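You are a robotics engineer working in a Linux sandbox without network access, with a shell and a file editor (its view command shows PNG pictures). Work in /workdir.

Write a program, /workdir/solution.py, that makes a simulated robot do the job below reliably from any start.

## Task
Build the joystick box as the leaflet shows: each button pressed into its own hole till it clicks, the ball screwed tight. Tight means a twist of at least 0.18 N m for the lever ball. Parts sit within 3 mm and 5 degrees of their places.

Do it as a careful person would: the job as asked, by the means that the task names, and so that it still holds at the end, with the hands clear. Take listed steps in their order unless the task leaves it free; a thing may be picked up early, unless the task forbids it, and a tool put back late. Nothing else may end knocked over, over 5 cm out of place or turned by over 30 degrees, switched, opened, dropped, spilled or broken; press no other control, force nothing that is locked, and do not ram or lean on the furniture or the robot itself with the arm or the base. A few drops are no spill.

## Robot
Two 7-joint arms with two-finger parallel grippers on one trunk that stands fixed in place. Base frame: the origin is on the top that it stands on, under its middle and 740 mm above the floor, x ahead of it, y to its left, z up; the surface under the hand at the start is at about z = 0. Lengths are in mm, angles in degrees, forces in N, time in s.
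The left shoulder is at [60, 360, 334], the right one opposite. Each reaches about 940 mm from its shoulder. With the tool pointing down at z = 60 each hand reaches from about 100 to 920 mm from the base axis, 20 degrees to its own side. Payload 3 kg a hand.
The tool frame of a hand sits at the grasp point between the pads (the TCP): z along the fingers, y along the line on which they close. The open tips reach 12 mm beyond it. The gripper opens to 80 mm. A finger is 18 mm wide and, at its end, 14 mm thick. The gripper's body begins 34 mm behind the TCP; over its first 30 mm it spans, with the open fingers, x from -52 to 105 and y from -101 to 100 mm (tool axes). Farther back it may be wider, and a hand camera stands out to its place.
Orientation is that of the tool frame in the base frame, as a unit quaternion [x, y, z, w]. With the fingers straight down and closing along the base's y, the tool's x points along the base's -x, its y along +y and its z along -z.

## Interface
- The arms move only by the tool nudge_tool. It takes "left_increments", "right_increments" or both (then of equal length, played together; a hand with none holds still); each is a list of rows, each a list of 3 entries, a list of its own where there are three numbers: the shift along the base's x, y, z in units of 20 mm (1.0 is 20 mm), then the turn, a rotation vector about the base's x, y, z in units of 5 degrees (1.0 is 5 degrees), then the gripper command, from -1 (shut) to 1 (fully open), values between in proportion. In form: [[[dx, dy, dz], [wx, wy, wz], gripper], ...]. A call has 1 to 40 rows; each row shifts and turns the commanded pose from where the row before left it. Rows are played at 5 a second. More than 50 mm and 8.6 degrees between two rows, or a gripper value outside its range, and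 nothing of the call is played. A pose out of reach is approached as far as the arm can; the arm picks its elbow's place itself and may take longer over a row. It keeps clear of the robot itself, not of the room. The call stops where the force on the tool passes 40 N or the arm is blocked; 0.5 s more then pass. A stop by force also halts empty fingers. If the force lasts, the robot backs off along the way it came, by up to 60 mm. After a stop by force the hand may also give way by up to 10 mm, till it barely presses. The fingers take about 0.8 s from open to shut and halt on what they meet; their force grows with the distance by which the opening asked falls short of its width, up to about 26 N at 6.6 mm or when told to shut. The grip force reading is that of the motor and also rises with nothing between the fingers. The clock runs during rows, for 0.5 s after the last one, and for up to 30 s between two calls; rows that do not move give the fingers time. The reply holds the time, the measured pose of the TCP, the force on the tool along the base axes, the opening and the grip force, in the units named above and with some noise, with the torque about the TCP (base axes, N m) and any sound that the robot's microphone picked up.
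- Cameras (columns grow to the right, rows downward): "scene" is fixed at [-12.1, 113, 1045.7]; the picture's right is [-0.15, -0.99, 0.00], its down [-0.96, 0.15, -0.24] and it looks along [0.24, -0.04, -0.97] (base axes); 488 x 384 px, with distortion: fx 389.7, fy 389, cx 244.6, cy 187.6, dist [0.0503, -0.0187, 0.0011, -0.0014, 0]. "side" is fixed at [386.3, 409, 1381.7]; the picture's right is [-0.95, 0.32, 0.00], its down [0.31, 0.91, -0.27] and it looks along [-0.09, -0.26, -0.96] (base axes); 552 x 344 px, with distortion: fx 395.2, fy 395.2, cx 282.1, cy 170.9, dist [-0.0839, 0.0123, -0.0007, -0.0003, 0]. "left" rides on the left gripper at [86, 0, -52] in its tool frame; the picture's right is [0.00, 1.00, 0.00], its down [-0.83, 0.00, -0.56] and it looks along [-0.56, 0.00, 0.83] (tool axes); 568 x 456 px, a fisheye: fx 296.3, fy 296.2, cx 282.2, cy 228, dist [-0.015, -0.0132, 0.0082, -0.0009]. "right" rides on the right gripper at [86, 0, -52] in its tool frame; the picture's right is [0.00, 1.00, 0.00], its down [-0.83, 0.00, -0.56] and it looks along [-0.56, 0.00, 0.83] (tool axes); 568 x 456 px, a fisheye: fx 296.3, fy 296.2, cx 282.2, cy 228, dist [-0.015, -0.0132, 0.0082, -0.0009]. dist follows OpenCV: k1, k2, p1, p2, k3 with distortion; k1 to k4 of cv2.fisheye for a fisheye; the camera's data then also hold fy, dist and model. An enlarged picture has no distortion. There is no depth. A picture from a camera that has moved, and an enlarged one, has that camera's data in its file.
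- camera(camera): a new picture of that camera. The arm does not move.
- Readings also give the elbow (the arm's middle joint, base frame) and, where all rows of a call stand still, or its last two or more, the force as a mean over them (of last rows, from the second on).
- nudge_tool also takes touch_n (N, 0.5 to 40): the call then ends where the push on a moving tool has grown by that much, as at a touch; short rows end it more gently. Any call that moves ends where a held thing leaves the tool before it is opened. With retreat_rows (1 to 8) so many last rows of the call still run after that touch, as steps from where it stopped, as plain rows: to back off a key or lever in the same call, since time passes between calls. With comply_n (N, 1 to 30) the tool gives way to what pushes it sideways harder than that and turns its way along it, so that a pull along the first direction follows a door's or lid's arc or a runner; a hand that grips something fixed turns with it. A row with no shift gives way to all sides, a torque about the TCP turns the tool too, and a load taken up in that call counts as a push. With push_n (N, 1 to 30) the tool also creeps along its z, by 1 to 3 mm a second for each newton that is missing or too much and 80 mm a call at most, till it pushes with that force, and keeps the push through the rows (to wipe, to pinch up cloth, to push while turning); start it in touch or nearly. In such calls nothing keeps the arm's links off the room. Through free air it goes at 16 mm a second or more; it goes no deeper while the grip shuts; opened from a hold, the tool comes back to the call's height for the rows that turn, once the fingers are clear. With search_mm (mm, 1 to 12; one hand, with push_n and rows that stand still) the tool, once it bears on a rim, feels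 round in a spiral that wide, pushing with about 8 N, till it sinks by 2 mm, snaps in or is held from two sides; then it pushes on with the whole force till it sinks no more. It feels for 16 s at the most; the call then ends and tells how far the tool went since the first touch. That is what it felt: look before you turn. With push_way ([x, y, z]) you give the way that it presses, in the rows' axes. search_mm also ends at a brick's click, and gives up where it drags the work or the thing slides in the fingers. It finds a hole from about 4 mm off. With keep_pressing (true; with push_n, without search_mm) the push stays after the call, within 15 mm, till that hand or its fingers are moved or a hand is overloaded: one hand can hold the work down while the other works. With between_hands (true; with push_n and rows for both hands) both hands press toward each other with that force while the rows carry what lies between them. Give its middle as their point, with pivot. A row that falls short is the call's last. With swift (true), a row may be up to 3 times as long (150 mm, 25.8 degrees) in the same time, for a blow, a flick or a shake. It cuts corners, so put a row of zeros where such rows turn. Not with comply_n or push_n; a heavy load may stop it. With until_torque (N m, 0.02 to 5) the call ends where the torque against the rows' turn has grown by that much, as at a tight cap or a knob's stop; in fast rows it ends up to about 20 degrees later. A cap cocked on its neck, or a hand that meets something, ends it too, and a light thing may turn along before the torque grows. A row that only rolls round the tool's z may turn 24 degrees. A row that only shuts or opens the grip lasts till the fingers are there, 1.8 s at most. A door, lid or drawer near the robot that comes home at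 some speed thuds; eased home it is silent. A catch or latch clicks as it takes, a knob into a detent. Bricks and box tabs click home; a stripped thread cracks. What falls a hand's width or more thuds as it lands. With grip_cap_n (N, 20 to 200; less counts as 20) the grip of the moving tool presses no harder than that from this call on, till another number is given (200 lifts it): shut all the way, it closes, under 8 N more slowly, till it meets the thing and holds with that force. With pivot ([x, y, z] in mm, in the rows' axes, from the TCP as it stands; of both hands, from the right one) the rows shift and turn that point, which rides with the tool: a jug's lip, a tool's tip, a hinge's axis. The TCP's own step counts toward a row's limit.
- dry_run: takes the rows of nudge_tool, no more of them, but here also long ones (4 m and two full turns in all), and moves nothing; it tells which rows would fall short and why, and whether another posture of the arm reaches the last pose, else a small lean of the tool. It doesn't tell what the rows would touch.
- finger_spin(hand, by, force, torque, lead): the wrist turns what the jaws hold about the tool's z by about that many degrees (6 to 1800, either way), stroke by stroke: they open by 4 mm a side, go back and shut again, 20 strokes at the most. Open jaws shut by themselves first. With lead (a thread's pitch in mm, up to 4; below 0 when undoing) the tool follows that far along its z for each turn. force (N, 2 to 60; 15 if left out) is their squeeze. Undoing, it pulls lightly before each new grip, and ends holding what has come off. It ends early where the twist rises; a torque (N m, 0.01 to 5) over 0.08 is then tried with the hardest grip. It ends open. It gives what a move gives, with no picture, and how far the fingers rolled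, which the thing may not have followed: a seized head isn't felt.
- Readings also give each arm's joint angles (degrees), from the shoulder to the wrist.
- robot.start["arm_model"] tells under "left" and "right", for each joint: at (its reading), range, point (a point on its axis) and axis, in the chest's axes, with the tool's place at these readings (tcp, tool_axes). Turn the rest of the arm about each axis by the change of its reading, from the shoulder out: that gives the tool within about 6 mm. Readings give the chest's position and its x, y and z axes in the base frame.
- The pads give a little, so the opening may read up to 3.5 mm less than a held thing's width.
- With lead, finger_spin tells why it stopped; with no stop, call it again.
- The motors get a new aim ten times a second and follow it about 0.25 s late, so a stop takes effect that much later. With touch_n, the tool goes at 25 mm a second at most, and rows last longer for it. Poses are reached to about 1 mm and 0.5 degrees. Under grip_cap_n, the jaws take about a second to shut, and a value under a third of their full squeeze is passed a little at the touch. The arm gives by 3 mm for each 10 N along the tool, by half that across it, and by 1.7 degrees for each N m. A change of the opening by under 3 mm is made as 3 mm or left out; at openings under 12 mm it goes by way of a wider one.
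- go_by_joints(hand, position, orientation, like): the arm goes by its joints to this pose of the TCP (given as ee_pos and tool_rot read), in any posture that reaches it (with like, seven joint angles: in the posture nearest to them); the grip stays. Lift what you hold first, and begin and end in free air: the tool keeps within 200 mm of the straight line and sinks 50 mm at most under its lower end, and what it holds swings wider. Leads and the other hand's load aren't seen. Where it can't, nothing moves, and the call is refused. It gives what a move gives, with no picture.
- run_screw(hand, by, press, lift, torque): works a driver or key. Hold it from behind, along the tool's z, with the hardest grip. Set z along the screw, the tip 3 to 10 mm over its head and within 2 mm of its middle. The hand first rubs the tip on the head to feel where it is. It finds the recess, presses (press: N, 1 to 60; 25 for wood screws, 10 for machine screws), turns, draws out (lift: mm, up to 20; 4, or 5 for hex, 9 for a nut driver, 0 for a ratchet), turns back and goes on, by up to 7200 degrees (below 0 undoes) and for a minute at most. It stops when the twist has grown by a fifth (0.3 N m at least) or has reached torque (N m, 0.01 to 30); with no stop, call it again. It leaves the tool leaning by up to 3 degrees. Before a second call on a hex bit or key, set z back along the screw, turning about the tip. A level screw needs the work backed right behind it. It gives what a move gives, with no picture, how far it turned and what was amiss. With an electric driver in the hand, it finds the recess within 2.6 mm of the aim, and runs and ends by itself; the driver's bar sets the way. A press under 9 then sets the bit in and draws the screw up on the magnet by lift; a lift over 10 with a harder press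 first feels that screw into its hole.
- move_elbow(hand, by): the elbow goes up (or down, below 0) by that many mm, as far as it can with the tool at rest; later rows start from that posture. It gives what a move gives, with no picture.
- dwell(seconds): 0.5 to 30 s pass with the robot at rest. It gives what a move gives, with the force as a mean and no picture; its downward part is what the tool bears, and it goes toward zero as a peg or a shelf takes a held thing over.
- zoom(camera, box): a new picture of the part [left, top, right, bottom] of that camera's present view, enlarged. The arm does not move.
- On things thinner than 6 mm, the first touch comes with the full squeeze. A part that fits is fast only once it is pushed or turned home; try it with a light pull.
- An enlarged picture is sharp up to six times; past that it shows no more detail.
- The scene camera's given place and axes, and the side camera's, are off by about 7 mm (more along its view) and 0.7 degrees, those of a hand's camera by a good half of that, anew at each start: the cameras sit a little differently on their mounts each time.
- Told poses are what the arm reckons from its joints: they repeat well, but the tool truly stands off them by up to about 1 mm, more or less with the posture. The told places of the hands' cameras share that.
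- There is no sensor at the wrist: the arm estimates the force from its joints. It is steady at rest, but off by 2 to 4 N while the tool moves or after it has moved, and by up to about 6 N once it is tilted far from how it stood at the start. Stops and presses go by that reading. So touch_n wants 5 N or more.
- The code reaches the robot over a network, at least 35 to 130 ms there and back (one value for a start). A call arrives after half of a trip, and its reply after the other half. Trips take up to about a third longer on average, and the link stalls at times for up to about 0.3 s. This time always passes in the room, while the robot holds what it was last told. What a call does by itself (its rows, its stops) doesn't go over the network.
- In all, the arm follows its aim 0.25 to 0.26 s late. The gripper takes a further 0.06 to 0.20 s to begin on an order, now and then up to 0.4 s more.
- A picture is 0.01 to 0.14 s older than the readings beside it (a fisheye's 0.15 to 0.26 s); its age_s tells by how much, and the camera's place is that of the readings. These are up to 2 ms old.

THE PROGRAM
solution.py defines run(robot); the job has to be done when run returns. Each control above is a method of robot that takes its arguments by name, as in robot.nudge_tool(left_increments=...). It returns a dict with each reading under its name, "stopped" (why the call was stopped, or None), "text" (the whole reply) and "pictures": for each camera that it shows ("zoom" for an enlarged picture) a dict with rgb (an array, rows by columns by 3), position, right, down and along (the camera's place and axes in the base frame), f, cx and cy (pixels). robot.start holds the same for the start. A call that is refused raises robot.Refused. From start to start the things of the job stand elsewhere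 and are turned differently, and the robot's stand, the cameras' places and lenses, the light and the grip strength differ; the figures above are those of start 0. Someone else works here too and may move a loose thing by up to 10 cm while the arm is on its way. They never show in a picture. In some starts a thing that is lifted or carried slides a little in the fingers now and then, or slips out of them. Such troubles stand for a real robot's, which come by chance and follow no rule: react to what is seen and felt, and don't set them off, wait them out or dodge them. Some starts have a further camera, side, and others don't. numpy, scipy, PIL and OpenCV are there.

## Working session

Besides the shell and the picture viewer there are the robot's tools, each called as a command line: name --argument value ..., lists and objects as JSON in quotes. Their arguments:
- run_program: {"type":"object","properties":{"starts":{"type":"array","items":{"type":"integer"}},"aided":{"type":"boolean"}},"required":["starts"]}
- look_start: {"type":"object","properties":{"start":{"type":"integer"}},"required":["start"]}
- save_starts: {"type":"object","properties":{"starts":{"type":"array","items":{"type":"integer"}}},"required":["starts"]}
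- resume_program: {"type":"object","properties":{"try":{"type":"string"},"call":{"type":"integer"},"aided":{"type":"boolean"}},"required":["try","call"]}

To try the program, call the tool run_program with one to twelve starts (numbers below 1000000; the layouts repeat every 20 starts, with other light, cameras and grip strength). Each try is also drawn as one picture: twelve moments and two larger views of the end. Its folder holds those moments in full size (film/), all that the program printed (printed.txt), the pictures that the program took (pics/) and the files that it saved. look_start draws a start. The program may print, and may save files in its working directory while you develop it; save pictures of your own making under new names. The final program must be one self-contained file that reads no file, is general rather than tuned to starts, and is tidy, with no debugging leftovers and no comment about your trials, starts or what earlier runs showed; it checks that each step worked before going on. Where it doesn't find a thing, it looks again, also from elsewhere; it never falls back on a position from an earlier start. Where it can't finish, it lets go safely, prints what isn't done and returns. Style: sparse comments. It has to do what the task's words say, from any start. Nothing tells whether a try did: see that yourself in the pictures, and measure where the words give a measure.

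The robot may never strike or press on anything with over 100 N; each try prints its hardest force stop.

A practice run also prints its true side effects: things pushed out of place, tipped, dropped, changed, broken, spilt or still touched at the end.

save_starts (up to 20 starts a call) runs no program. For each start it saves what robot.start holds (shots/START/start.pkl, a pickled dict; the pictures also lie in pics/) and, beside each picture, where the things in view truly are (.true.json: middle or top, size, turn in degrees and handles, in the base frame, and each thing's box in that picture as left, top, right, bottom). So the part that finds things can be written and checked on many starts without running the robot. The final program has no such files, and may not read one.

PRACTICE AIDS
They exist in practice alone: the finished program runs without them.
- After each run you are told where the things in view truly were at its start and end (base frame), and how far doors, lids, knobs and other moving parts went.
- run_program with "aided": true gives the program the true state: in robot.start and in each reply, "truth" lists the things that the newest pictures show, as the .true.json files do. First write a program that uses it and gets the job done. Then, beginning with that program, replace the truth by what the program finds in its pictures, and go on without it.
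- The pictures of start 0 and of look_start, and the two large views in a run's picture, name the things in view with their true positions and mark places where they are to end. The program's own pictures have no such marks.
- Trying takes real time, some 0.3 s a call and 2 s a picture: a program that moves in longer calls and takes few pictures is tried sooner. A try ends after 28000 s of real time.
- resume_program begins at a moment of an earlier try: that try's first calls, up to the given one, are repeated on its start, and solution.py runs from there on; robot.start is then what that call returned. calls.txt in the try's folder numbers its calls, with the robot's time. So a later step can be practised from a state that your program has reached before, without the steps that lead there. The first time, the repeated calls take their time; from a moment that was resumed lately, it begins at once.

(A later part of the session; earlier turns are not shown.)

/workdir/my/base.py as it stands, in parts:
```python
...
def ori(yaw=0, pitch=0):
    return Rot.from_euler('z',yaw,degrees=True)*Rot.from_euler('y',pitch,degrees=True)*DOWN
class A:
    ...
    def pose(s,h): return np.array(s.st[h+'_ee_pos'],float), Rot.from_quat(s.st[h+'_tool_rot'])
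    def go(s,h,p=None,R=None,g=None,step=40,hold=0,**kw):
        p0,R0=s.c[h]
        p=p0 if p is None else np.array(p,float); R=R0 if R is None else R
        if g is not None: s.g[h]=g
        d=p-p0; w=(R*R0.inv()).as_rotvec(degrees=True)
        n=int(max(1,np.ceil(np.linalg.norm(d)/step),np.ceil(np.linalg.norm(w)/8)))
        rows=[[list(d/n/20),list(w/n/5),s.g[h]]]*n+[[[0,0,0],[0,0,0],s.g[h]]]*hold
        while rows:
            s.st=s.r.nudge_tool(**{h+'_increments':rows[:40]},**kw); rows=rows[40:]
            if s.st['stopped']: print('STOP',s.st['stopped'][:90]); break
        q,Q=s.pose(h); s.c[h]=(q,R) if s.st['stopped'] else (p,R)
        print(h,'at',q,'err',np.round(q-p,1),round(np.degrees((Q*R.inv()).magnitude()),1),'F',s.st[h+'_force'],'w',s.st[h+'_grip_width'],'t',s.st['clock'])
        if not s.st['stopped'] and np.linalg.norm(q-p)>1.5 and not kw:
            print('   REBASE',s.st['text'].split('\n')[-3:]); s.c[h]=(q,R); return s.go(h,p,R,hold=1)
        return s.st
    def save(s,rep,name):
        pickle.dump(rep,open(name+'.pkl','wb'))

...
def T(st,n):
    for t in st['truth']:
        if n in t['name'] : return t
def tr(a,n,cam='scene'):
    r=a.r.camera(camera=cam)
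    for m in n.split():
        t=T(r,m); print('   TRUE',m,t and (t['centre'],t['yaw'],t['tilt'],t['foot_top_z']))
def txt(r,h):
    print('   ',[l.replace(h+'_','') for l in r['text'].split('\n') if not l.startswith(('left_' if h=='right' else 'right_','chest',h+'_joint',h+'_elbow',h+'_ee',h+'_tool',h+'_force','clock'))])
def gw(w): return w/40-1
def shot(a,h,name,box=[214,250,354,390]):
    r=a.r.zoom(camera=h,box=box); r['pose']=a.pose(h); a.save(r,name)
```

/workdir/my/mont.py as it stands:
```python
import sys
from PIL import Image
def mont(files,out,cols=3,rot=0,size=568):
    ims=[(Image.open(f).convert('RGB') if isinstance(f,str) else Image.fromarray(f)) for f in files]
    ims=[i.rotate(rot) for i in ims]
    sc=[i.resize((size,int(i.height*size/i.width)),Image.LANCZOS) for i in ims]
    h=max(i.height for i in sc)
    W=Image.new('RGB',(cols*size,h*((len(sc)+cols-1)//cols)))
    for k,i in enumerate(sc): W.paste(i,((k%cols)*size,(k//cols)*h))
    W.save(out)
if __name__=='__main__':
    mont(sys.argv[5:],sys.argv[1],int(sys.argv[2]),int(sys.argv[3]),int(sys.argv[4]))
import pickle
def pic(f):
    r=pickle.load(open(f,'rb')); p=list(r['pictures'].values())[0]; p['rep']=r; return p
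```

run_program --starts '[0]' --aided true

```text
start 0: the program crashed; ended at 985 s after 998 calls; force stops 0; side effects: none; picture: runs/007_start0/film.png
truly, at the start (base frame, mm): shaft sleeve middle [448.0, 341.0, 25.0], turned 175.0 degrees; dust washer middle [325.0, 361.0, 22.0], turned 90.0 degrees; large red arcade button middle [227.0, -95.0, 24.0], turned -146.0 degrees; large yellow arcade button middle [409.0, -63.0, 24.0], turned -78.0 degrees; large green arcade button middle [262.0, -32.0, 24.0], turned 108.0 degrees; large blue arcade button middle [430.0, -226.0, 24.0], turned -93.0 degrees; large white arcade button middle [113.0, -128.0, 15.0], turned 81.0 degrees; large orange arcade button middle [487.0, -134.0, 24.0], turned -144.0 degrees; small teal arcade button middle [317.0, -281.0, 13.0], turned 169.0 degrees; small purple arcade button middle [524.0, -57.0, 24.0], turned -83.0 degrees; lever ball middle [348.0, 472.0, 26.0], turned 154.0 degrees; joystick box leaflet middle [650.0, 135.0, 133.0], turned -90.0 degrees; joystick case middle [385.0, 135.0, 55.0], turned -90.0 degrees; peg rest middle [325.0, 395.0, 17.0], turned -90.0 degrees; grey project board middle [375.0, 135.0, 5.0], turned -90.0 degrees
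truly, at the end (base frame, mm): shaft sleeve middle [373.0, 223.0, 75.0], turned 171.0 degrees; dust washer middle [325.0, 361.0, 22.0], turned 90.0 degrees; large red arcade button middle [227.0, -95.0, 24.0], turned -146.0 degrees; large yellow arcade button middle [409.0, -63.0, 24.0], turned -78.0 degrees; large green arcade button middle [262.0, -32.0, 24.0], turned 108.0 degrees; large blue arcade button middle [430.0, -226.0, 24.0], turned -93.0 degrees; large white arcade button middle [113.0, -128.0, 15.0], turned 81.0 degrees; large orange arcade button middle [487.0, -134.0, 24.0], turned -144.0 degrees; small teal arcade button middle [317.0, -281.0, 13.0], turned 169.0 degrees; small purple arcade button middle [524.0, -57.0, 24.0], turned -83.0 degrees; lever ball middle [348.0, 472.0, 26.0], turned 154.0 degrees; peg rest middle [325.0, 395.0, 17.0], turned -90.0 degrees; joystick case middle [385.0, 135.0, 55.0], turned -90.0 degrees; grey project board middle [375.0, 135.0, 5.0], turned -90.0 degrees; joystick box leaflet middle [650.0, 135.0, 133.0], turned -90.0 degrees
   print(h,'at',q,'err',np.round(q-p,1),round(np.degrees((Q*R.inv()).magnitude()),1),'F',s.st[h+'_force'],'w',s.st[h+'_grip_width'],'t',s.st['clock'])
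    ~~~~~^^^^^^^^^^^^^^^^^^^^^^^^^^^^^^^^^^^^^^^^^^^^^^^^^^^^^^^^^^^^^^^^^^^^^^^^^^^^^^^^^^^^^^^^^^^^^^^^^^^^^^^^^^^^^^^^^^^^^^^^^^^^^^^^^^^^^^^^^^^^^^
    return array2string(a, max_line_width, precision, suppress_small, ' ', "")
    return _array2string(a, options, separator, prefix)
    return f(self, *args, **kwargs)
    format_function = _get_format_function(data, **options)
    return formatdict['float']()
           ~~~~~~~~~~~~~~~~~~~^^
    'float': lambda: FloatingFormat(
                     ~~~~~~~~~~~~~~^
        data, precision, floatmode, suppress, sign, legacy=legacy),
        ^^^^^^^^^^^^^^^^^^^^^^^^^^^^^^^^^^^^^^^^^^^^^^^^^^^^^^^^^^
    self.fillFormat(data)
    ~~~~~~~~~~~~~~~^^^^^^
    max_val = np.max(abs_non_zero)
    return _wrapreduction(a, np.maximum, 'max', axis, None, out,
                          keepdims=keepdims, initial=initial, where=where)
RecursionError: maximum recursion depth exceeded
```

```bash
cd /workdir && sed -n 12,45p runs/007*/printed.txt | cut -c1-400; python3 -c "
import sys; sys.path.insert(0,'my')
from mont import *
d='runs/007_start0/'
mont([pic(d+n+'.pkl')['rgb'] for n in ['win','wdone','bheld','bover','bin','b0','b2','bdone']],'my/m1.png',4,180,400)"
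```

```text
left at [325.5 358.  149.2] err [ 0.5 -3.  -0.8] 0.3 F [0.8, 0.1, -0.3] w 55.4 t 18.3
   REBASE ["left joints allow a turn about the tool's z of: [160.0, 0.0]", 'chest position: [-0.0, 0.2, 334.0]', 'chest axes: [[1.0, 0.0, 0.0], [0.0, 1.0, 0.0], [0.0, 0.0, 1.0]]']
left at [325.7 359.1 150.3] err [ 0.7 -1.9  0.3] 0.2 F [0.5, 0.6, -0.9] w 55.4 t 19.3
   REBASE ["left joints allow a turn about the tool's z of: [160.0, 0.0]", 'chest position: [-0.1, 0.2, 334.0]', 'chest axes: [[1.0, 0.0, 0.0], [0.0, 1.0, 0.0], [0.0, 0.0, 1.0]]']
left at [325.7 359.1 150.3] err [ 0.7 -1.9  0.3] 0.2 F [0.6, 0.6, -0.9] w 55.4 t 20.2
   REBASE ["left joints allow a turn about the tool's z of: [160.0, 0.0]", 'chest position: [-0.1, 0.2, 334.0]', 'chest axes: [[1.0, 0.0, 0.0], [0.0, 1.0, 0.0], [0.0, 0.0, 1.0]]']
left at [325.7 359.1 150.3] err [ 0.7 -1.9  0.3] 0.2 F [0.6, 0.6, -0.8] w 55.4 t 21.2
   REBASE ["left joints allow a turn about the tool's z of: [160.0, 0.0]", 'chest position: [-0.1, 0.2, 334.0]', 'chest axes: [[1.0, 0.0, 0.0], [0.0, 1.0, 0.0], [0.0, 0.0, 1.0]]']
left at [325.7 359.1 150.3] err [ 0.7 -1.9  0.3] 0.2 F [0.5, 0.6, -0.9] w 55.4 t 22.2
   REBASE ["left joints allow a turn about the tool's z of: [160.0, 0.0]", 'chest position: [-0.1, 0.2, 334.0]', 'chest axes: [[1.0, 0.0, 0.0], [0.0, 1.0, 0.0], [0.0, 0.0, 1.0]]']
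left at [325.7 359.1 150.3] err [ 0.7 -1.9  0.3] 0.2 F [0.5, 0.7, -1.0] w 55.4 t 23.2
   REBASE ["left joints allow a turn about the tool's z of: [160.0, 0.0]", 'chest position: [-0.1, 0.2, 334.0]', 'chest axes: [[1.0, 0.0, 0.0], [0.0, 1.0, 0.0], [0.0, 0.0, 1.0]]']
left at [325.7 359.1 150.3] err [ 0.7 -1.9  0.3] 0.2 F [0.4, 0.6, -0.9] w 55.4 t 24.2
   REBASE ["left joints allow a turn about the tool's z of: [160.0, 0.0]", 'chest position: [-0.1, 0.2, 334.0]', 'chest axes: [[1.0, 0.0, 0.0], [0.0, 1.0, 0.0], [0.0, 0.0, 1.0]]']
left at [325.7 359.1 150.3] err [ 0.7 -1.9  0.3] 0.2 F [0.5, 0.5, -0.9] w 55.4 t 25.1
   REBASE ["left joints allow a turn about the tool's z of: [160.0, 0.0]", 'chest position: [-0.1, 0.2, 334.0]', 'chest axes: [[1.0, 0.0, 0.0], [0.0, 1.0, 0.0], [0.0, 0.0, 1.0]]']
left at [325.7 359.1 150.3] err [ 0.7 -1.9  0.3] 0.2 F [0.6, 0.5, -0.8] w 55.4 t 26.1
   REBASE ["left joints allow a turn about the tool's z of: [160.0, 0.0]", 'chest position: [-0.1, 0.2, 334.0]', 'chest axes: [[1.0, 0.0, 0.0], [0.0, 1.0, 0.0], [0.0, 0.0, 1.0]]']
left at [325.7 359.1 150.3] err [ 0.7 -1.9  0.3] 0.2 F [0.5, 0.6, -1.0] w 55.4 t 27.1
   REBASE ["left joints allow a turn about the tool's z of: [160.0, 0.0]", 'chest position: [-0.1, 0.2, 334.0]', 'chest axes: [[1.0, 0.0, 0.0], [0.0, 1.0, 0.0], [0.0, 0.0, 1.0]]']
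left at [325.7 359.1 150.3] err [ 0.7 -1.9  0.3] 0.2 F [0.5, 0.6, -0.9] w 55.4 t 28.1
   REBASE ["left joints allow a turn about the tool's z of: [160.0, 0.0]", 'chest position: [-0.1, 0.2, 334.0]', 'chest axes: [[1.0, 0.0, 0.0], [0.0, 1.0, 0.0], [0.0, 0.0, 1.0]]']
left at [325.7 359.1 150.3] err [ 0.7 -1.9  0.3] 0.2 F [0.4, 0.6, -0.8] w 55.4 t 29.1
   REBASE ["left joints allow a turn about the tool's z of: [160.0, 0.0]", 'chest position: [-0.1, 0.2, 334.0]', 'chest axes: [[1.0, 0.0, 0.0], [0.0, 1.0, 0.0], [0.0, 0.0, 1.0]]']
left at [325.7 359.1 150.3] err [ 0.7 -1.9  0.3] 0.2 F [0.5, 0.6, -0.8] w 55.4 t 30.0
   REBASE ["left joints allow a turn about the tool's z of: [160.0, 0.0]", 'chest position: [-0.1, 0.2, 334.0]', 'chest axes: [[1.0, 0.0, 0.0], [0.0, 1.0, 0.0], [0.0, 0.0, 1.0]]']
left at [325.7 359.1 150.3] err [ 0.7 -1.9  0.3] 0.2 F [0.3, 0.6, -0.7] w 55.4 t 31.0
   REBASE ["left joints allow a turn about the tool's z of: [160.0, 0.0]", 'chest position: [-0.1, 0.2, 334.0]', 'chest axes: [[1.0, 0.0, 0.0], [0.0, 1.0, 0.0], [0.0, 0.0, 1.0]]']
left at [325.7 359.1 150.3] err [ 0.7 -1.9  0.3] 0.2 F [0.4, 0.6, -0.7] w 55.4 t 32.0
   REBASE ["left joints allow a turn about the tool's z of: [160.0, 0.0]", 'chest position: [-0.1, 0.2, 334.0]', 'chest axes: [[1.0, 0.0, 0.0], [0.0, 1.0, 0.0], [0.0, 0.0, 1.0]]']
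left at [325.7 359.1 150.3] err [ 0.7 -1.9  0.3] 0.2 F [0.5, 0.6, -0.9] w 55.4 t 33.0
   REBASE ["left joints allow a turn about the tool's z of: [160.0, 0.0]", 'chest position: [-0.1, 0.2, 334.0]', 'chest axes: [[1.0, 0.0, 0.0], [0.0, 1.0, 0.0], [0.0, 0.0, 1.0]]']
left at [325.7 359.1 150.3] err [ 0.7 -1.9  0.3] 0.2 F [0.5, 0.7, -0.7] w 55.4 t 33.9
   REBASE ["left joints allow a turn about the tool's z of: [160.0, 0.0]", 'chest position: [-0.1, 0.2, 334.0]', 'chest axes: [[1.0, 0.0, 0.0], [0.0, 1.0, 0.0], [0.0, 0.0, 1.0]]']Traceback (most recent call last):
  File "<string>", line 5, in <module>
    mont([pic(d+n+'.pkl')['rgb'] for n in ['win','wdone','bheld','bover','bin','b0','b2','bdone']],'my/m1.png',4,180,400)
          ~~~^^^^^^^^^^^^
  File "/workdir/my/mont.py", line 15, in pic
    r=pickle.load(open(f,'rb')); p=list(r['pictures'].values())[0]; p['rep']=r; return p
                  ~~~~^^^^^^^^
FileNotFoundError: [Errno 2] No such file or directory: 'runs/007_start0/win.pkl'
```

View /workdir/my/m1.png

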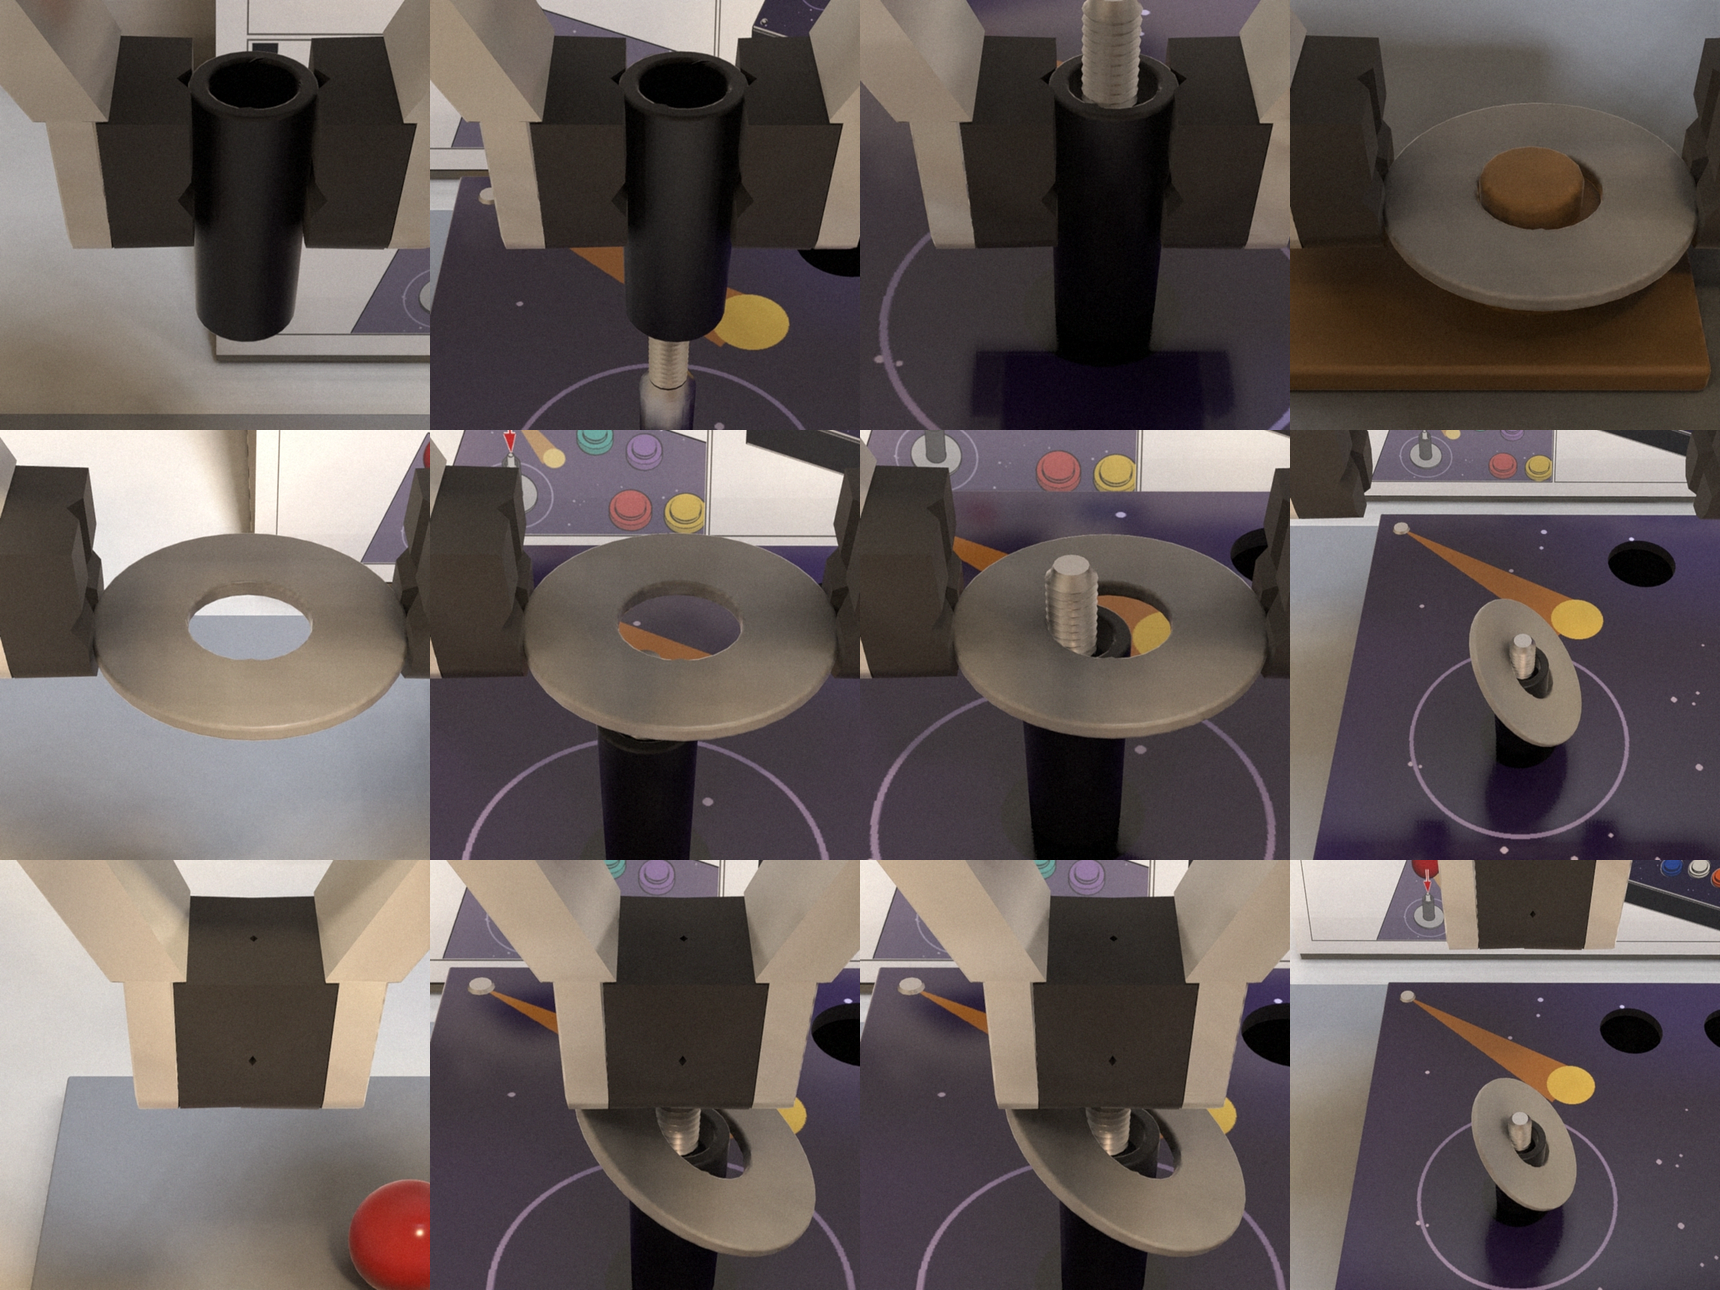

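```bash
cd /workdir
python3 - <<'E'
s=open('my/base.py').read()
s=s.replace("and not kw:","and not kw and hold!=1:").replace("print('   REBASE',s.st['text'].split('\\n')[-3:]);","print('   REBASE');")
s+='''
def dry(a,h,poses):
    p0,R0=a.c[h]; rows=[]
    for p,R in poses:
        p=np.array(p,float); rows.append([list((p-p0)/20),list((R*R0.inv()).as_rotvec(degrees=True)/5),a.g[h]]); p0,R0=p,R
    return a.r.dry_run(**{h+'_increments':rows})
'''
open('my/base.py','w').write(s)
E
cat my/base.py > solution.py; cat >> solution.py <<'E'
import time
def now(a,n,h): return np.array(T(a.r.camera(camera=h),n)['centre'])
def run(robot):
    a=A(robot); s0=robot.start
    C=np.array(T(s0,'case')['centre'][:2]); S=C+[-12,88]
    a.go('right',[400,-300,300],ori(0))
    for h,P in (('left',[([325,361,150],ori(0)),([325,361,30],ori(0))]),('left',[([275,361,150],ori(90)),([275,361,30],ori(90))]),('right',[([148,-269,150],ori(0)),([148,-269,30],ori(0))]),('right',[([148,-269,150],ori(180)),([148,-269,30],ori(180))]),('left',[([148,-269,150],ori(-45)),([148,-269,30],ori(-45))])):
        t=time.time(); r=dry(a,h,P); print('DRY',time.time()-t,{k:v for k,v in r.items() if k not in('truth',)})
    h='left'
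    b=np.array(T(s0,'sleeve')['centre'])
    a.go(h,[b[0],b[1],150],ori(0),g=gw(40))
    a.go(h,[b[0],b[1],36],ori(0),hold=2)
    a.go(h,None,None,g=-1,hold=1)
    a.go(h,[b[0],b[1],150])
    a.go(h,[*S,150]); a.go(h,[*S,131],hold=2)
    a.go(h,[*S,85],step=5,touch_n=8)
    a.go(h,None,None,g=gw(30),hold=3); tr(a,'sleeve',h)
    a.go(h,[*S,150],g=gw(55))
    b=np.array(T(s0,'washer')['centre'])
    txt(a.go(h,[b[0],b[1],150],ori(60)),h); print(a.st['left_joint angles']); a.go(h,[b[0],b[1],30],hold=2)
    a.go(h,None,None,g=-1,hold=6)
    a.go(h,[b[0],b[1],150]); 
    a.go(h,[*S,150],ori(0)); a.go(h,[*S,113],hold=2); tr(a,'washer',h)
    txt(a.go(h,[*S,73],step=5,touch_n=8),h); tr(a,'washer',h); shot(a,h,'win')
    a.go(h,None,None,g=gw(55),hold=3); tr(a,'washer sleeve',h)
    a.go(h,[*S,150]); shot(a,h,'wdone',[184,150,384,350])
    b=np.array(T(s0,'ball')['centre'])
    a.go(h,[b[0],b[1],150]); a.go(h,[b[0],b[1],120]); b=now(a,'ball',h); a.go(h,[b[0],b[1],100]); b=now(a,'ball',h);  a.go(h,[b[0],b[1],25],hold=2)
    txt(a.go(h,None,None,g=-1,hold=6),h)
    a.go(h,[b[0],b[1],150]); shot(a,h,'bheld'); tr(a,'ball',h)
    a.go(h,[*S,150]); a.go(h,[*S,122],hold=2); shot(a,h,'bover'); tr(a,'ball',h)
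    txt(a.go(h,[*S,105],step=3,touch_n=6),h); tr(a,'ball',h); shot(a,h,'bin')
    for k in range(3):
        r=a.st=robot.finger_spin(hand=h,by=1800,force=15,torque=0.25,lead=1.0)
        txt(r,h); print(a.pose(h)[0],r['clock'],r['stopped']); tr(a,'ball case',h); shot(a,h,f'b{k}')
    a.c[h]=a.pose(h)
    a.go(h,[*S,170]); shot(a,h,'bdone',[184,150,384,350])
E
```

```text
(no output)
```

run_program --starts '[0]' --aided true

```text
start 0: the program ran to its end; ended at 167 s after 62 calls; force stops 0; side effects: as ball is still touched; picture: runs/008_start0/film.png
truly, at the start (base frame, mm): shaft sleeve middle [448.0, 341.0, 25.0], turned 175.0 degrees; dust washer middle [325.0, 361.0, 22.0], turned 90.0 degrees; large red arcade button middle [227.0, -95.0, 24.0], turned -146.0 degrees; large yellow arcade button middle [409.0, -63.0, 24.0], turned -78.0 degrees; large green arcade button middle [262.0, -32.0, 24.0], turned 108.0 degrees; large blue arcade button middle [430.0, -226.0, 24.0], turned -93.0 degrees; large white arcade button middle [113.0, -128.0, 15.0], turned 81.0 degrees; large orange arcade button middle [487.0, -134.0, 24.0], turned -144.0 degrees; small teal arcade button middle [317.0, -281.0, 13.0], turned 169.0 degrees; small purple arcade button middle [524.0, -57.0, 24.0], turned -83.0 degrees; lever ball middle [348.0, 472.0, 26.0], turned 154.0 degrees; joystick box leaflet middle [650.0, 135.0, 133.0], turned -90.0 degrees; joystick case middle [385.0, 135.0, 55.0], turned -90.0 degrees; peg rest middle [325.0, 395.0, 17.0], turned -90.0 degrees; grey project board middle [375.0, 135.0, 5.0], turned -90.0 degrees
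truly, at the end (base frame, mm): shaft sleeve middle [373.0, 231.0, 129.0], turned 175.0 degrees; dust washer middle [374.0, 235.0, 115.0], turned 27.0 degrees; large red arcade button middle [227.0, -95.0, 24.0], turned -146.0 degrees; large yellow arcade button middle [409.0, -63.0, 24.0], turned -78.0 degrees; large green arcade button middle [262.0, -32.0, 24.0], turned 108.0 degrees; large blue arcade button middle [430.0, -226.0, 24.0], turned -93.0 degrees; large white arcade button middle [113.0, -128.0, 15.0], turned 81.0 degrees; large orange arcade button middle [487.0, -134.0, 24.0], turned -144.0 degrees; small teal arcade button middle [317.0, -281.0, 13.0], turned 169.0 degrees; small purple arcade button middle [524.0, -57.0, 24.0], turned -83.0 degrees; lever ball middle [373.0, 223.0, 161.0], turned 146.0 degrees; joystick case middle [385.0, 151.0, 88.0], turned -90.0 degrees; grey project board middle [375.0, 135.0, 5.0], turned -90.0 degrees; peg rest middle [325.0, 395.0, 17.0], turned -90.0 degrees; joystick box leaflet middle [650.0, 135.0, 133.0], turned -90.0 degrees
3
left at [347.4 473.   25.3] err [-0.6  1.   0.3] 1.2 F [-0.5, 0.7, 1.7] w 55.0 t 40.7
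left at [347.3 472.9  25.2] err [-0.7  0.9  0.2] 1.2 F [-0.4, 0.9, 1.8] w 33.5 t 43.1
    ['mean force: [-0.52, 0.7, 1.78]', 'torque: [0.04, -0.15, 0.08]', 'grip_width: 33.5', 'grasp_force: 26.3', "left joints allow a turn about the tool's z of: [120.0, -200.0]"]
left at [347.1 472.2 149.9] err [-0.9  0.2 -0.1] 1.3 F [0.1, 0.3, -0.9] w 33.5 t 44.5
   TRUE ball ([347.0, 472.0, 150.0], 154.0, 0, [134.0, 167.0])
left at [372.7 223.1 149.8] err [-0.3  0.1 -0.2] 1.3 F [0.6, 0.2, -0.4] w 33.5 t 46.6
left at [372.3 223.1 121.8] err [-0.7  0.1 -0.2] 1.3 F [0.5, 1.2, 0.4] w 33.5 t 47.9
   TRUE ball ([373.0, 223.0, 122.0], 154.0, 0, [105.0, 139.0])
STOP stopped in row 5 (left hand): the force on the tool changed by as much as was asked; the c
left at [372.1 223.5 111.5] err [-0.9  0.5  6.5] 1.3 F [0.4, 1.2, 1.7] w 33.5 t 49.7
    ['torque: [-0.11, 0.06, 0.03]', 'grip_width: 33.5', 'grasp_force: 26.0', "left joints allow a turn about the tool's z of: [210.0, -90.0]", "stopped in row 5 (left hand): the force on the tool changed by as much as was asked; the commanded pose now lies on the row's line, as far along as the tool got"]
   TRUE ball ([372.0, 223.0, 111.0], 154.0, 0, [95.0, 128.0])
    ['mean force: [-0.78, -0.09, 0.0]', 'torque: [0.05, -0.18, -0.04]', 'grip_width: 51.9', 'grasp_force: 0.0', 'fingers rolled: 1090.0', 'strokes: 7']
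[372.3 223.8 108.4] 114.6 None
   TRUE ball ([372.0, 224.0, 108.0], 143.0, 0, [92.0, 125.0])
   TRUE case ([385.0, 136.0, 55.0], -90.0, 0, [9.0, 100.0])
    ['mean force: [0.31, 1.24, 0.02]', 'torque: [-0.19, 0.06, 0.06]', 'grip_width: 51.9', 'grasp_force: 0.1', 'fingers rolled: 333.0', 'strokes: 4', 'stopped: the twist at the wrist rose to the torque asked for']
[372.2 223.6 106.5] 152.6 the twist at the wrist rose to the torque asked for
   TRUE ball ([372.0, 224.0, 107.0], 150.0, 0, [91.0, 124.0])
   TRUE case ([384.0, 136.0, 55.0], -90.0, 0, [9.0, 100.0])
    ['mean force: [1.3, 1.08, 0.47]', 'torque: [-0.05, 0.17, -0.02]', 'grip_width: 51.1', 'grasp_force: 0.0', 'fingers rolled: 2.0', 'strokes: 2', 'stopped: the twist at the wrist rose to the torque asked for']
[372.3 223.7 106.3] 165.2 the twist at the wrist rose to the torque asked for
   TRUE ball ([372.0, 224.0, 107.0], 145.0, 0, [91.0, 124.0])
   TRUE case ([384.0, 136.0, 55.0], -90.0, 0, [9.0, 100.0])
left at [373.6 223.3 171.1] err [0.6 0.3 1.1] 0.7 F [-0.9, 1.1, -11.3] w 32.8 t 167.1
```

```bash
cd /workdir && grep DRY runs/008*/printed.txt | cut -c1-900; grep -v DRY runs/008*/printed.txt | sed -n 18,42p | cut -c1-200; python3 -c "
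import sys; sys.path.insert(0,'my')
from mont import *
d='runs/008_start0/'
mont([pic(d+n+'.pkl')['rgb'] for n in ['win','wdone','bheld','bover','bin','b0','b2','bdone']],'my/m2.png',4,180,360)"
```

```text
DRY 0.18600726127624512 {'stopped': None, 'text': 'every row is in reach', 'every row is in reach': '', 'pictures': {}}
DRY 0.23178386688232422 {'stopped': None, 'text': "left hand would fall short: row 1, 2 (row 1: the arm would meet the robot's body; short by 60.0 mm and 20.0 degrees; another posture of the arm reaches the last pose)", 'left hand would fall short': "row 1, 2 (row 1: the arm would meet the robot's body; short by 60.0 mm and 20.0 degrees; another posture of the arm reaches the last pose)", 'pictures': {}}
DRY 0.17614459991455078 {'stopped': None, 'text': 'right hand would fall short: row 1, 2 (row 1: joint 2, 4 at its end (1 is at the shoulder); short by 153.0 mm and 0.0 degrees; no clear posture reaches the last pose from here)', 'right hand would fall short': 'row 1, 2 (row 1: joint 2, 4 at its end (1 is at the shoulder); short by 153.0 mm and 0.0 degrees; no clear posture reaches the last pose from here)', 'pictures': {}}
DRY 0.2849879264831543 {'stopped': None, 'text': 'right hand would fall short: row 1, 2 (row 1: joint 2, 4 at its end (1 is at the shoulder); short by 152.0 mm and 92.0 degrees; no clear posture reaches the last pose from here)', 'right hand would fall short': 'row 1, 2 (row 1: joint 2, 4 at its end (1 is at the shoulder); short by 152.0 mm and 92.0 degrees; no clear posture reaches the last pose from here)', 'pictures': {}}
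DRY 0.34970736503601074 {'stopped': None, 'text': 'left hand would fall short: row 1, 2 (row 1: the arm would meet the other arm; short by 42.0 mm and 3.0 degrees; no clear posture reaches the last pose from here)', 'left hand would fall short': 'row 1, 2 (row 1: the arm would meet the other arm; short by 42.0 mm and 3.0 degrees; no clear posture reaches the last pose from here)', 'pictures': {}}
   REBASE
left at [324.9 361.1  29.5] err [-0.1  0.1 -0.5] 1.6 F [0.2, -0.5, 1.7] w 55.4 t 22.2
left at [324.9 361.   29.5] err [-0.1  0.  -0.5] 1.6 F [0.1, -0.5, 2.0] w 37.1 t 24.6
left at [325.1 361.8 136.1] err [  0.1   0.8 -13.9] 1.4 F [0.8, 0.6, 0.1] w 37.1 t 25.8
   REBASE
left at [325.2 361.7 136.1] err [  0.2   0.7 -13.9] 1.4 F [0.6, 0.6, 0.2] w 37.1 t 26.6
left at [372.6 222.9 135.9] err [ -0.4  -0.1 -14.1] 1.4 F [-0.4, 1.6, 0.1] w 37.1 t 28.8
   REBASE
left at [373.  223.9 150.5] err [0.  0.9 0.5] 1.3 F [0.1, 0.3, 0.0] w 37.1 t 29.7
left at [372.9 224.2 113.4] err [-0.1  1.2  0.4] 1.3 F [0.9, 0.2, 0.4] w 37.1 t 30.9
   TRUE washer ([373.0, 224.0, 106.0], 30.0, 0, [105.0, 107.0])
STOP stopped in row 5 (left hand): the force on the tool changed by as much as was asked; the c
left at [373.7 223.3  99.1] err [ 0.7  0.3 26.1] 1.3 F [1.1, 0.3, 1.8] w 37.1 t 32.5
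    ['torque: [0.03, 0.06, -0.01]', 'grip_width: 37.1', 'grasp_force: 26.1', "left joints allow a turn about the tool's z of: [220.0, -60.0]", "stopped in row 5 (left hand): the force on the tool chan
   TRUE washer ([374.0, 223.0, 92.0], 30.0, 3, [89.0, 94.0])
left at [372.8 223.6  99.3] err [-0.9  0.3  0.2] 1.3 F [1.5, 1.0, 0.2] w 55.0 t 34.3
   TRUE washer ([373.0, 223.0, 89.0], 32.0, 24, [79.0, 99.0])
   TRUE sleeve ([373.0, 223.0, 75.0], 175.0, 0, [59.0, 91.0])
left at [372.7 223.7 150.1] err [-0.3  0.7  0.1] 1.3 F [-1.4, 0.6, 0.9] w 55.0 t 35.4
left at [347.2 472.6 150.4] err [-0.8  0.6  0.4] 1.3 F [1.3, -0.7, -0.5] w 55.0 t 37.6
left at [347.2 472.2 120. ] err [-0.8  0.2  0. ] 1.3 F [-0.1, 0.6, 1.6] w 55.0 t 38.4
left at [347.6 472.1 100.1] err [-0.4  0.1  0.1] 1.3 F [-0.6, 0.7, 0.1] w 55.0 t 39.3
left at [347.4 473.   25.3] err [-0.6  1.   0.3] 1.2 F [-0.5, 0.7, 1.7] w 55.0 t 40.7
left at [347.3 472.9  25.2] err [-0.7  0.9  0.2] 1.2 F [-0.4, 0.9, 1.8] w 33.5 t 43.1
    ['mean force: [-0.52, 0.7, 1.78]', 'torque: [0.04, -0.15, 0.08]', 'grip_width: 33.5', 'grasp_force: 26.3', "left joints allow a turn about the tool's z of: [120.0, -200.0]"]
```

```bash
cd /workdir
cat my/base.py > solution.py; cat >> solution.py <<'E'
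def zoomat(a,cam,X,half,name):
    p=a.r.start['pictures'][cam]; q=np.array([p['right'],p['down'],p['along']])@(np.array(X)-p['position'])
    u,v=p['f']*q[0]/q[2]+p['cx'],p['f']*q[1]/q[2]+p['cy']
    r=a.r.zoom(camera=cam,box=[int(u-half),int(v-half),int(u+half),int(v+half)]); r['pose']=a.pose('right'); r['st']=a.st; a.save(r,name)
def look(a,h,target,dist,yaw,pitch,name):
    R=ori(yaw,pitch)
    al=R.apply([-0.562,0,0.827]); c=np.array(target)-al*dist
    a.go(h,c-R.apply([86,0,-52]),R,hold=2)
    r=a.r.camera(camera=h); r['pose']=a.pose(h); r['st']=a.st; a.save(r,name)
def run(robot):
    a=A(robot)
    a.go('left',[450,450,330],ori(0))
    a.go('right',[450,-200,330],ori(0))
    zoomat(a,'scene',[30,0,50],50,'p0'); zoomat(a,'side',[30,0,50],45,'p1'); zoomat(a,'scene',[60,-330,50],60,'p2')
    a.go('right',[400,0,350],ori(90,0))
    a.go('right',[400,60,350],ori(90,-85))
    zoomat(a,'scene',[400,-40,350],75,'h0')
    R=Rot.from_euler('y',-75,degrees=True)*ori(90,-90)
    a.go('right',[400,60,350],R)
    zoomat(a,'scene',[400,-40,350],75,'h1')
    a.go('right',[400,0,350],ori(90,-40))
    a.go('right',[450,-300,350],ori(0,0))
    look(a,'left',[40,0,60],400,-100,-10,'v0')
    look(a,'left',[60,-300,60],520,-110,-20,'v1')
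    a.go('left',[450,300,330],ori(0))
    look(a,'right',[450,-500,0],400,-70,0,'v2')
    a.go('right',[450,-300,350],ori(0,0))
    look(a,'left',[450,600,0],400,70,0,'v3')
E
```

```text
(no output)
```

run_program --starts '[0]'

```text
start 0: the program crashed; ended at 12 s after 9 calls; force stops 0; side effects: none; picture: runs/009_start0/film.png
truly, at the start (base frame, mm): shaft sleeve middle [448.0, 341.0, 25.0], turned 175.0 degrees; dust washer middle [325.0, 361.0, 22.0], turned 90.0 degrees; large red arcade button middle [227.0, -95.0, 24.0], turned -146.0 degrees; large yellow arcade button middle [409.0, -63.0, 24.0], turned -78.0 degrees; large green arcade button middle [262.0, -32.0, 24.0], turned 108.0 degrees; large blue arcade button middle [430.0, -226.0, 24.0], turned -93.0 degrees; large white arcade button middle [113.0, -128.0, 15.0], turned 81.0 degrees; large orange arcade button middle [487.0, -134.0, 24.0], turned -144.0 degrees; small teal arcade button middle [317.0, -281.0, 13.0], turned 169.0 degrees; small purple arcade button middle [524.0, -57.0, 24.0], turned -83.0 degrees; lever ball middle [348.0, 472.0, 26.0], turned 154.0 degrees; joystick box leaflet middle [650.0, 135.0, 133.0], turned -90.0 degrees; joystick case middle [385.0, 135.0, 55.0], turned -90.0 degrees; peg rest middle [325.0, 395.0, 17.0], turned -90.0 degrees; grey project board middle [375.0, 135.0, 5.0], turned -90.0 degrees
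truly, at the end (base frame, mm): shaft sleeve middle [448.0, 341.0, 25.0], turned 175.0 degrees; dust washer middle [325.0, 361.0, 22.0], turned 90.0 degrees; large red arcade button middle [227.0, -95.0, 24.0], turned -146.0 degrees; large yellow arcade button middle [409.0, -63.0, 24.0], turned -78.0 degrees; large green arcade button middle [262.0, -32.0, 24.0], turned 108.0 degrees; large blue arcade button middle [430.0, -226.0, 24.0], turned -93.0 degrees; large white arcade button middle [113.0, -128.0, 15.0], turned 81.0 degrees; large orange arcade button middle [487.0, -134.0, 24.0], turned -144.0 degrees; small teal arcade button middle [317.0, -281.0, 13.0], turned 169.0 degrees; small purple arcade button middle [524.0, -57.0, 24.0], turned -83.0 degrees; lever ball middle [348.0, 472.0, 26.0], turned 154.0 degrees; joystick case middle [385.0, 135.0, 55.0], turned -90.0 degrees; peg rest middle [325.0, 395.0, 17.0], turned -90.0 degrees; grey project board middle [375.0, 135.0, 5.0], turned -90.0 degrees; joystick box leaflet middle [650.0, 135.0, 133.0], turned -90.0 degrees
left at [449.6 449.8 330.3] err [-0.4 -0.2  0.3] 0.3 F [1.4, -1.1, 0.8] w 80.0 t 1.6
right at [ 450.6 -199.6  330.7] err [0.6 0.4 0.7] 0.1 F [0.5, -0.7, -0.4] w 80.0 t 4.1
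right at [399.9   0.9 351.5] err [-0.1  0.9  1.5] 0.2 F [-0.7, -1.6, 1.0] w 80.0 t 7.4
   REBASE
right at [399.6  -0.8 349. ] err [-0.4 -0.8 -1. ] 0.3 F [-1.4, -1.8, 0.2] w 80.0 t 9.1
right at [400.   59.6 348.8] err [ 0.  -0.4 -1.2] 0.1 F [1.3, -3.4, 0.2] w 80.0 t 12.0
Traceback (most recent call last):
  File "solution.py", line 63, in run
    zoomat(a,'scene',[400,-40,350],75,'h0')
    ~~~~~~^^^^^^^^^^^^^^^^^^^^^^^^^^^^^^^^^
  File "solution.py", line 50, in zoomat
    r=a.r.zoom(camera=cam,box=[int(u-half),int(v-half),int(u+half),int(v+half)]); r['pose']=a.pose('right'); r['st']=a.st; a.save(r,name)
Refused: -13 is not a number from 0 to 384
```

```bash
cd /workdir && python3 -c "
import sys; sys.path.insert(0,'my')
from mont import *
d='runs/009_start0/'
mont([pic(d+n+'.pkl')['rgb'] for n in ['p0','p1','p2','h0','h1']]+[pic(d+n+'.pkl')['rgb'][::-1,::-1] for n in ['v0','v1','v2','v3']],'my/m2.png',3,0,540)"
```

```text
Traceback (most recent call last):
  File "<string>", line 5, in <module>
    mont([pic(d+n+'.pkl')['rgb'] for n in ['p0','p1','p2','h0','h1']]+[pic(d+n+'.pkl')['rgb'][::-1,::-1] for n in ['v0','v1','v2','v3']],'my/m2.png',3,0,540)
          ~~~^^^^^^^^^^^^
  File "/workdir/my/mont.py", line 15, in pic
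    r=pickle.load(open(f,'rb')); p=list(r['pictures'].values())[0]; p['rep']=r; return p
                  ~~~~^^^^^^^^
FileNotFoundError: [Errno 2] No such file or directory: 'runs/009_start0/h0.pkl'
```

View /workdir/my/m2.png

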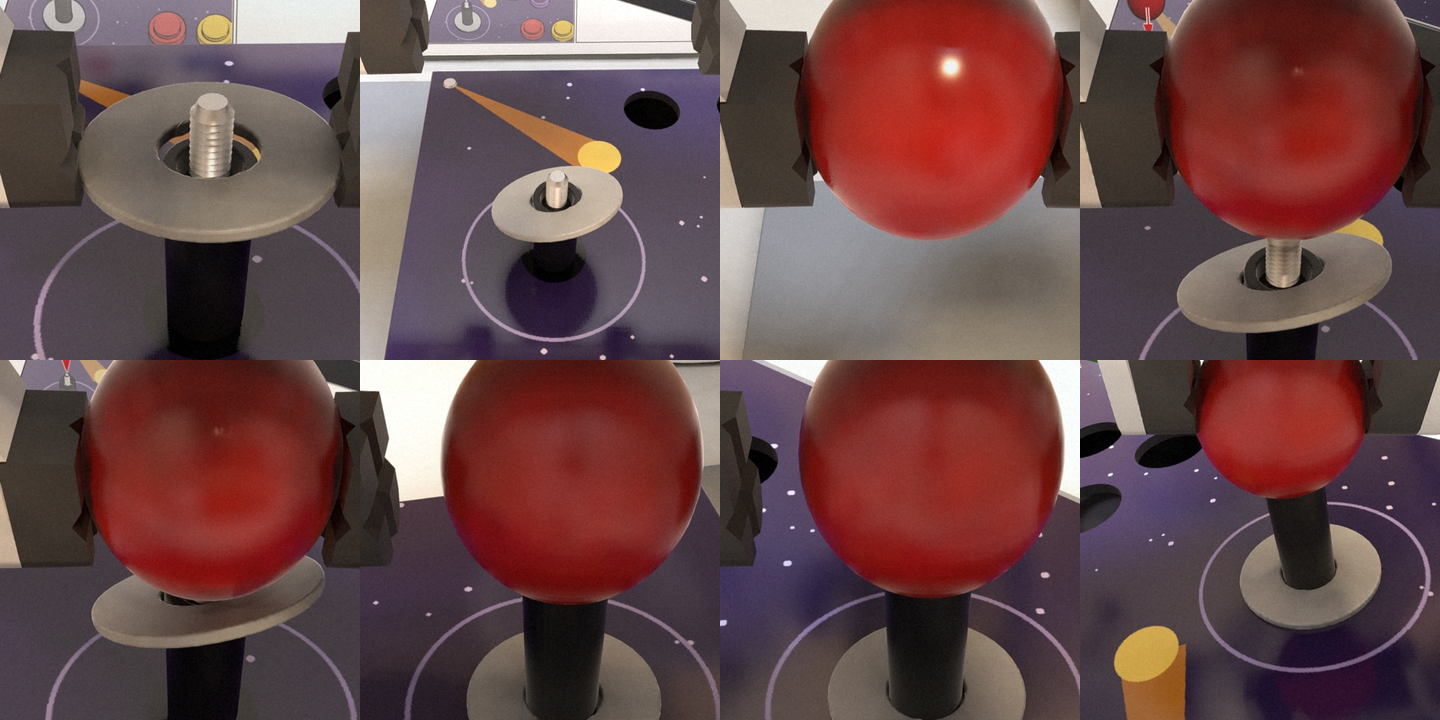

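```bash
cd /workdir && sed -i 's/box=\[int(u-half),int(v-half),int(u+half),int(v+half)\]/box=[max(0,int(u-half)),max(0,int(v-half)),min(488,int(u+half)),min(340,int(v+half))]/; s/\[400,60,350\]/[330,60,280]/g; s/\[400,-40,350\]/[330,-20,280]/g' solution.py
```

```text
(no output)
```

run_program --starts '[0]' --aided true

```text
start 0: the program ran to its end; ended at 43 s after 26 calls; force stops 0; side effects: none; picture: runs/010_start0/film.png
truly, at the start (base frame, mm): shaft sleeve middle [448.0, 341.0, 25.0], turned 175.0 degrees; dust washer middle [325.0, 361.0, 22.0], turned 90.0 degrees; large red arcade button middle [227.0, -95.0, 24.0], turned -146.0 degrees; large yellow arcade button middle [409.0, -63.0, 24.0], turned -78.0 degrees; large green arcade button middle [262.0, -32.0, 24.0], turned 108.0 degrees; large blue arcade button middle [430.0, -226.0, 24.0], turned -93.0 degrees; large white arcade button middle [113.0, -128.0, 15.0], turned 81.0 degrees; large orange arcade button middle [487.0, -134.0, 24.0], turned -144.0 degrees; small teal arcade button middle [317.0, -281.0, 13.0], turned 169.0 degrees; small purple arcade button middle [524.0, -57.0, 24.0], turned -83.0 degrees; lever ball middle [348.0, 472.0, 26.0], turned 154.0 degrees; joystick box leaflet middle [650.0, 135.0, 133.0], turned -90.0 degrees; joystick case middle [385.0, 135.0, 55.0], turned -90.0 degrees; peg rest middle [325.0, 395.0, 17.0], turned -90.0 degrees; grey project board middle [375.0, 135.0, 5.0], turned -90.0 degrees
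truly, at the end (base frame, mm): shaft sleeve middle [448.0, 341.0, 25.0], turned 175.0 degrees; dust washer middle [325.0, 361.0, 22.0], turned 90.0 degrees; large red arcade button middle [227.0, -95.0, 24.0], turned -146.0 degrees; large yellow arcade button middle [409.0, -63.0, 24.0], turned -78.0 degrees; large green arcade button middle [262.0, -32.0, 24.0], turned 108.0 degrees; large blue arcade button middle [430.0, -226.0, 24.0], turned -93.0 degrees; large white arcade button middle [113.0, -128.0, 15.0], turned 81.0 degrees; large orange arcade button middle [487.0, -134.0, 24.0], turned -144.0 degrees; small teal arcade button middle [317.0, -281.0, 13.0], turned 169.0 degrees; small purple arcade button middle [524.0, -57.0, 24.0], turned -83.0 degrees; lever ball middle [348.0, 472.0, 26.0], turned 154.0 degrees; peg rest middle [325.0, 395.0, 17.0], turned -90.0 degrees; joystick case middle [385.0, 135.0, 55.0], turned -90.0 degrees; grey project board middle [375.0, 135.0, 5.0], turned -90.0 degrees
left at [449.6 449.8 330.3] err [-0.4 -0.2  0.3] 0.3 F [1.4, -1.1, 0.8] w 80.0 t 1.6
right at [ 450.6 -199.6  330.7] err [0.6 0.4 0.7] 0.1 F [0.5, -0.7, -0.4] w 80.0 t 4.1
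right at [ 3.998e+02 -3.000e-01  3.509e+02] err [-0.2 -0.3  0.9] 0.2 F [-0.3, -1.2, 0.9] w 80.0 t 8.1
right at [329.1  60.8 280.4] err [-0.9  0.8  0.4] 0.4 F [2.5, -3.4, -0.2] w 80.0 t 10.9
right at [329.5  60.1 279.7] err [-0.5  0.1 -0.3] 0.0 F [1.7, -2.9, 0.0] w 80.0 t 15.5
right at [398.7  -0.5 350.3] err [-1.3 -0.5  0.3] 0.3 F [-1.0, -1.2, -0.4] w 80.0 t 18.8
right at [ 448.1 -300.7  349.8] err [-1.9 -0.7 -0.2] 0.4 F [0.1, 1.6, 1.8] w 80.0 t 22.1
   REBASE
right at [ 450.1 -299.6  349.9] err [ 0.1  0.4 -0.1] 0.3 F [-0.6, 0.9, 1.3] w 80.0 t 23.1
left at [222.1 288.  317.7] err [150.  105.7   7.2] 39.7 F [0.1, 1.0, 0.6] w 80.0 t 25.8
   REBASE
left at [222.2 288.1 317.9] err [150.1 105.8   7.4] 39.8 F [0.3, 0.9, 0.3] w 80.0 t 26.6
left at [320.7 109.3 351.7] err [150.2 105.7   7. ] 39.8 F [0.0, 0.6, -0.2] w 80.0 t 28.9
   REBASE
left at [170.3   4.1 345.1] err [-0.2  0.5  0.4] 39.8 F [1.6, 0.7, 0.5] w 80.0 t 30.6
left at [451.3 301.3 329.8] err [ 1.3  1.3 -0.2] 39.9 F [-0.5, 0.4, 1.1] w 80.0 t 34.1
   REBASE
left at [450.  299.5 329.9] err [ 0.  -0.5 -0.1] 39.8 F [0.7, 1.1, 0.9] w 80.0 t 35.1
right at [ 402.3 -368.2  279.2] err [-0.2  1.4  0.4] 0.3 F [0.1, -0.5, 2.2] w 80.0 t 37.9
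right at [ 450.3 -299.4  349.9] err [ 0.3  0.6 -0.1] 0.4 F [0.4, 0.8, -0.3] w 80.0 t 40.3
left at [401.7 468.7 278.8] err [-0.8 -0.9 -0. ] 39.7 F [-0.1, -0.3, 0.2] w 80.0 t 43.1
```

```bash
cd /workdir && rm my/m2.png; python3 -c "
import sys; sys.path.insert(0,'my')
from mont import *
d='runs/010_start0/'
mont([pic(d+n+'.pkl')['rgb'] for n in ['p0','p1','p2','h0','h1']]+[pic(d+n+'.pkl')['rgb'][::-1,::-1] for n in ['v0','v1','v2','v3']],'my/m2.png',3,0,540)"
```

```text
(no output)
```

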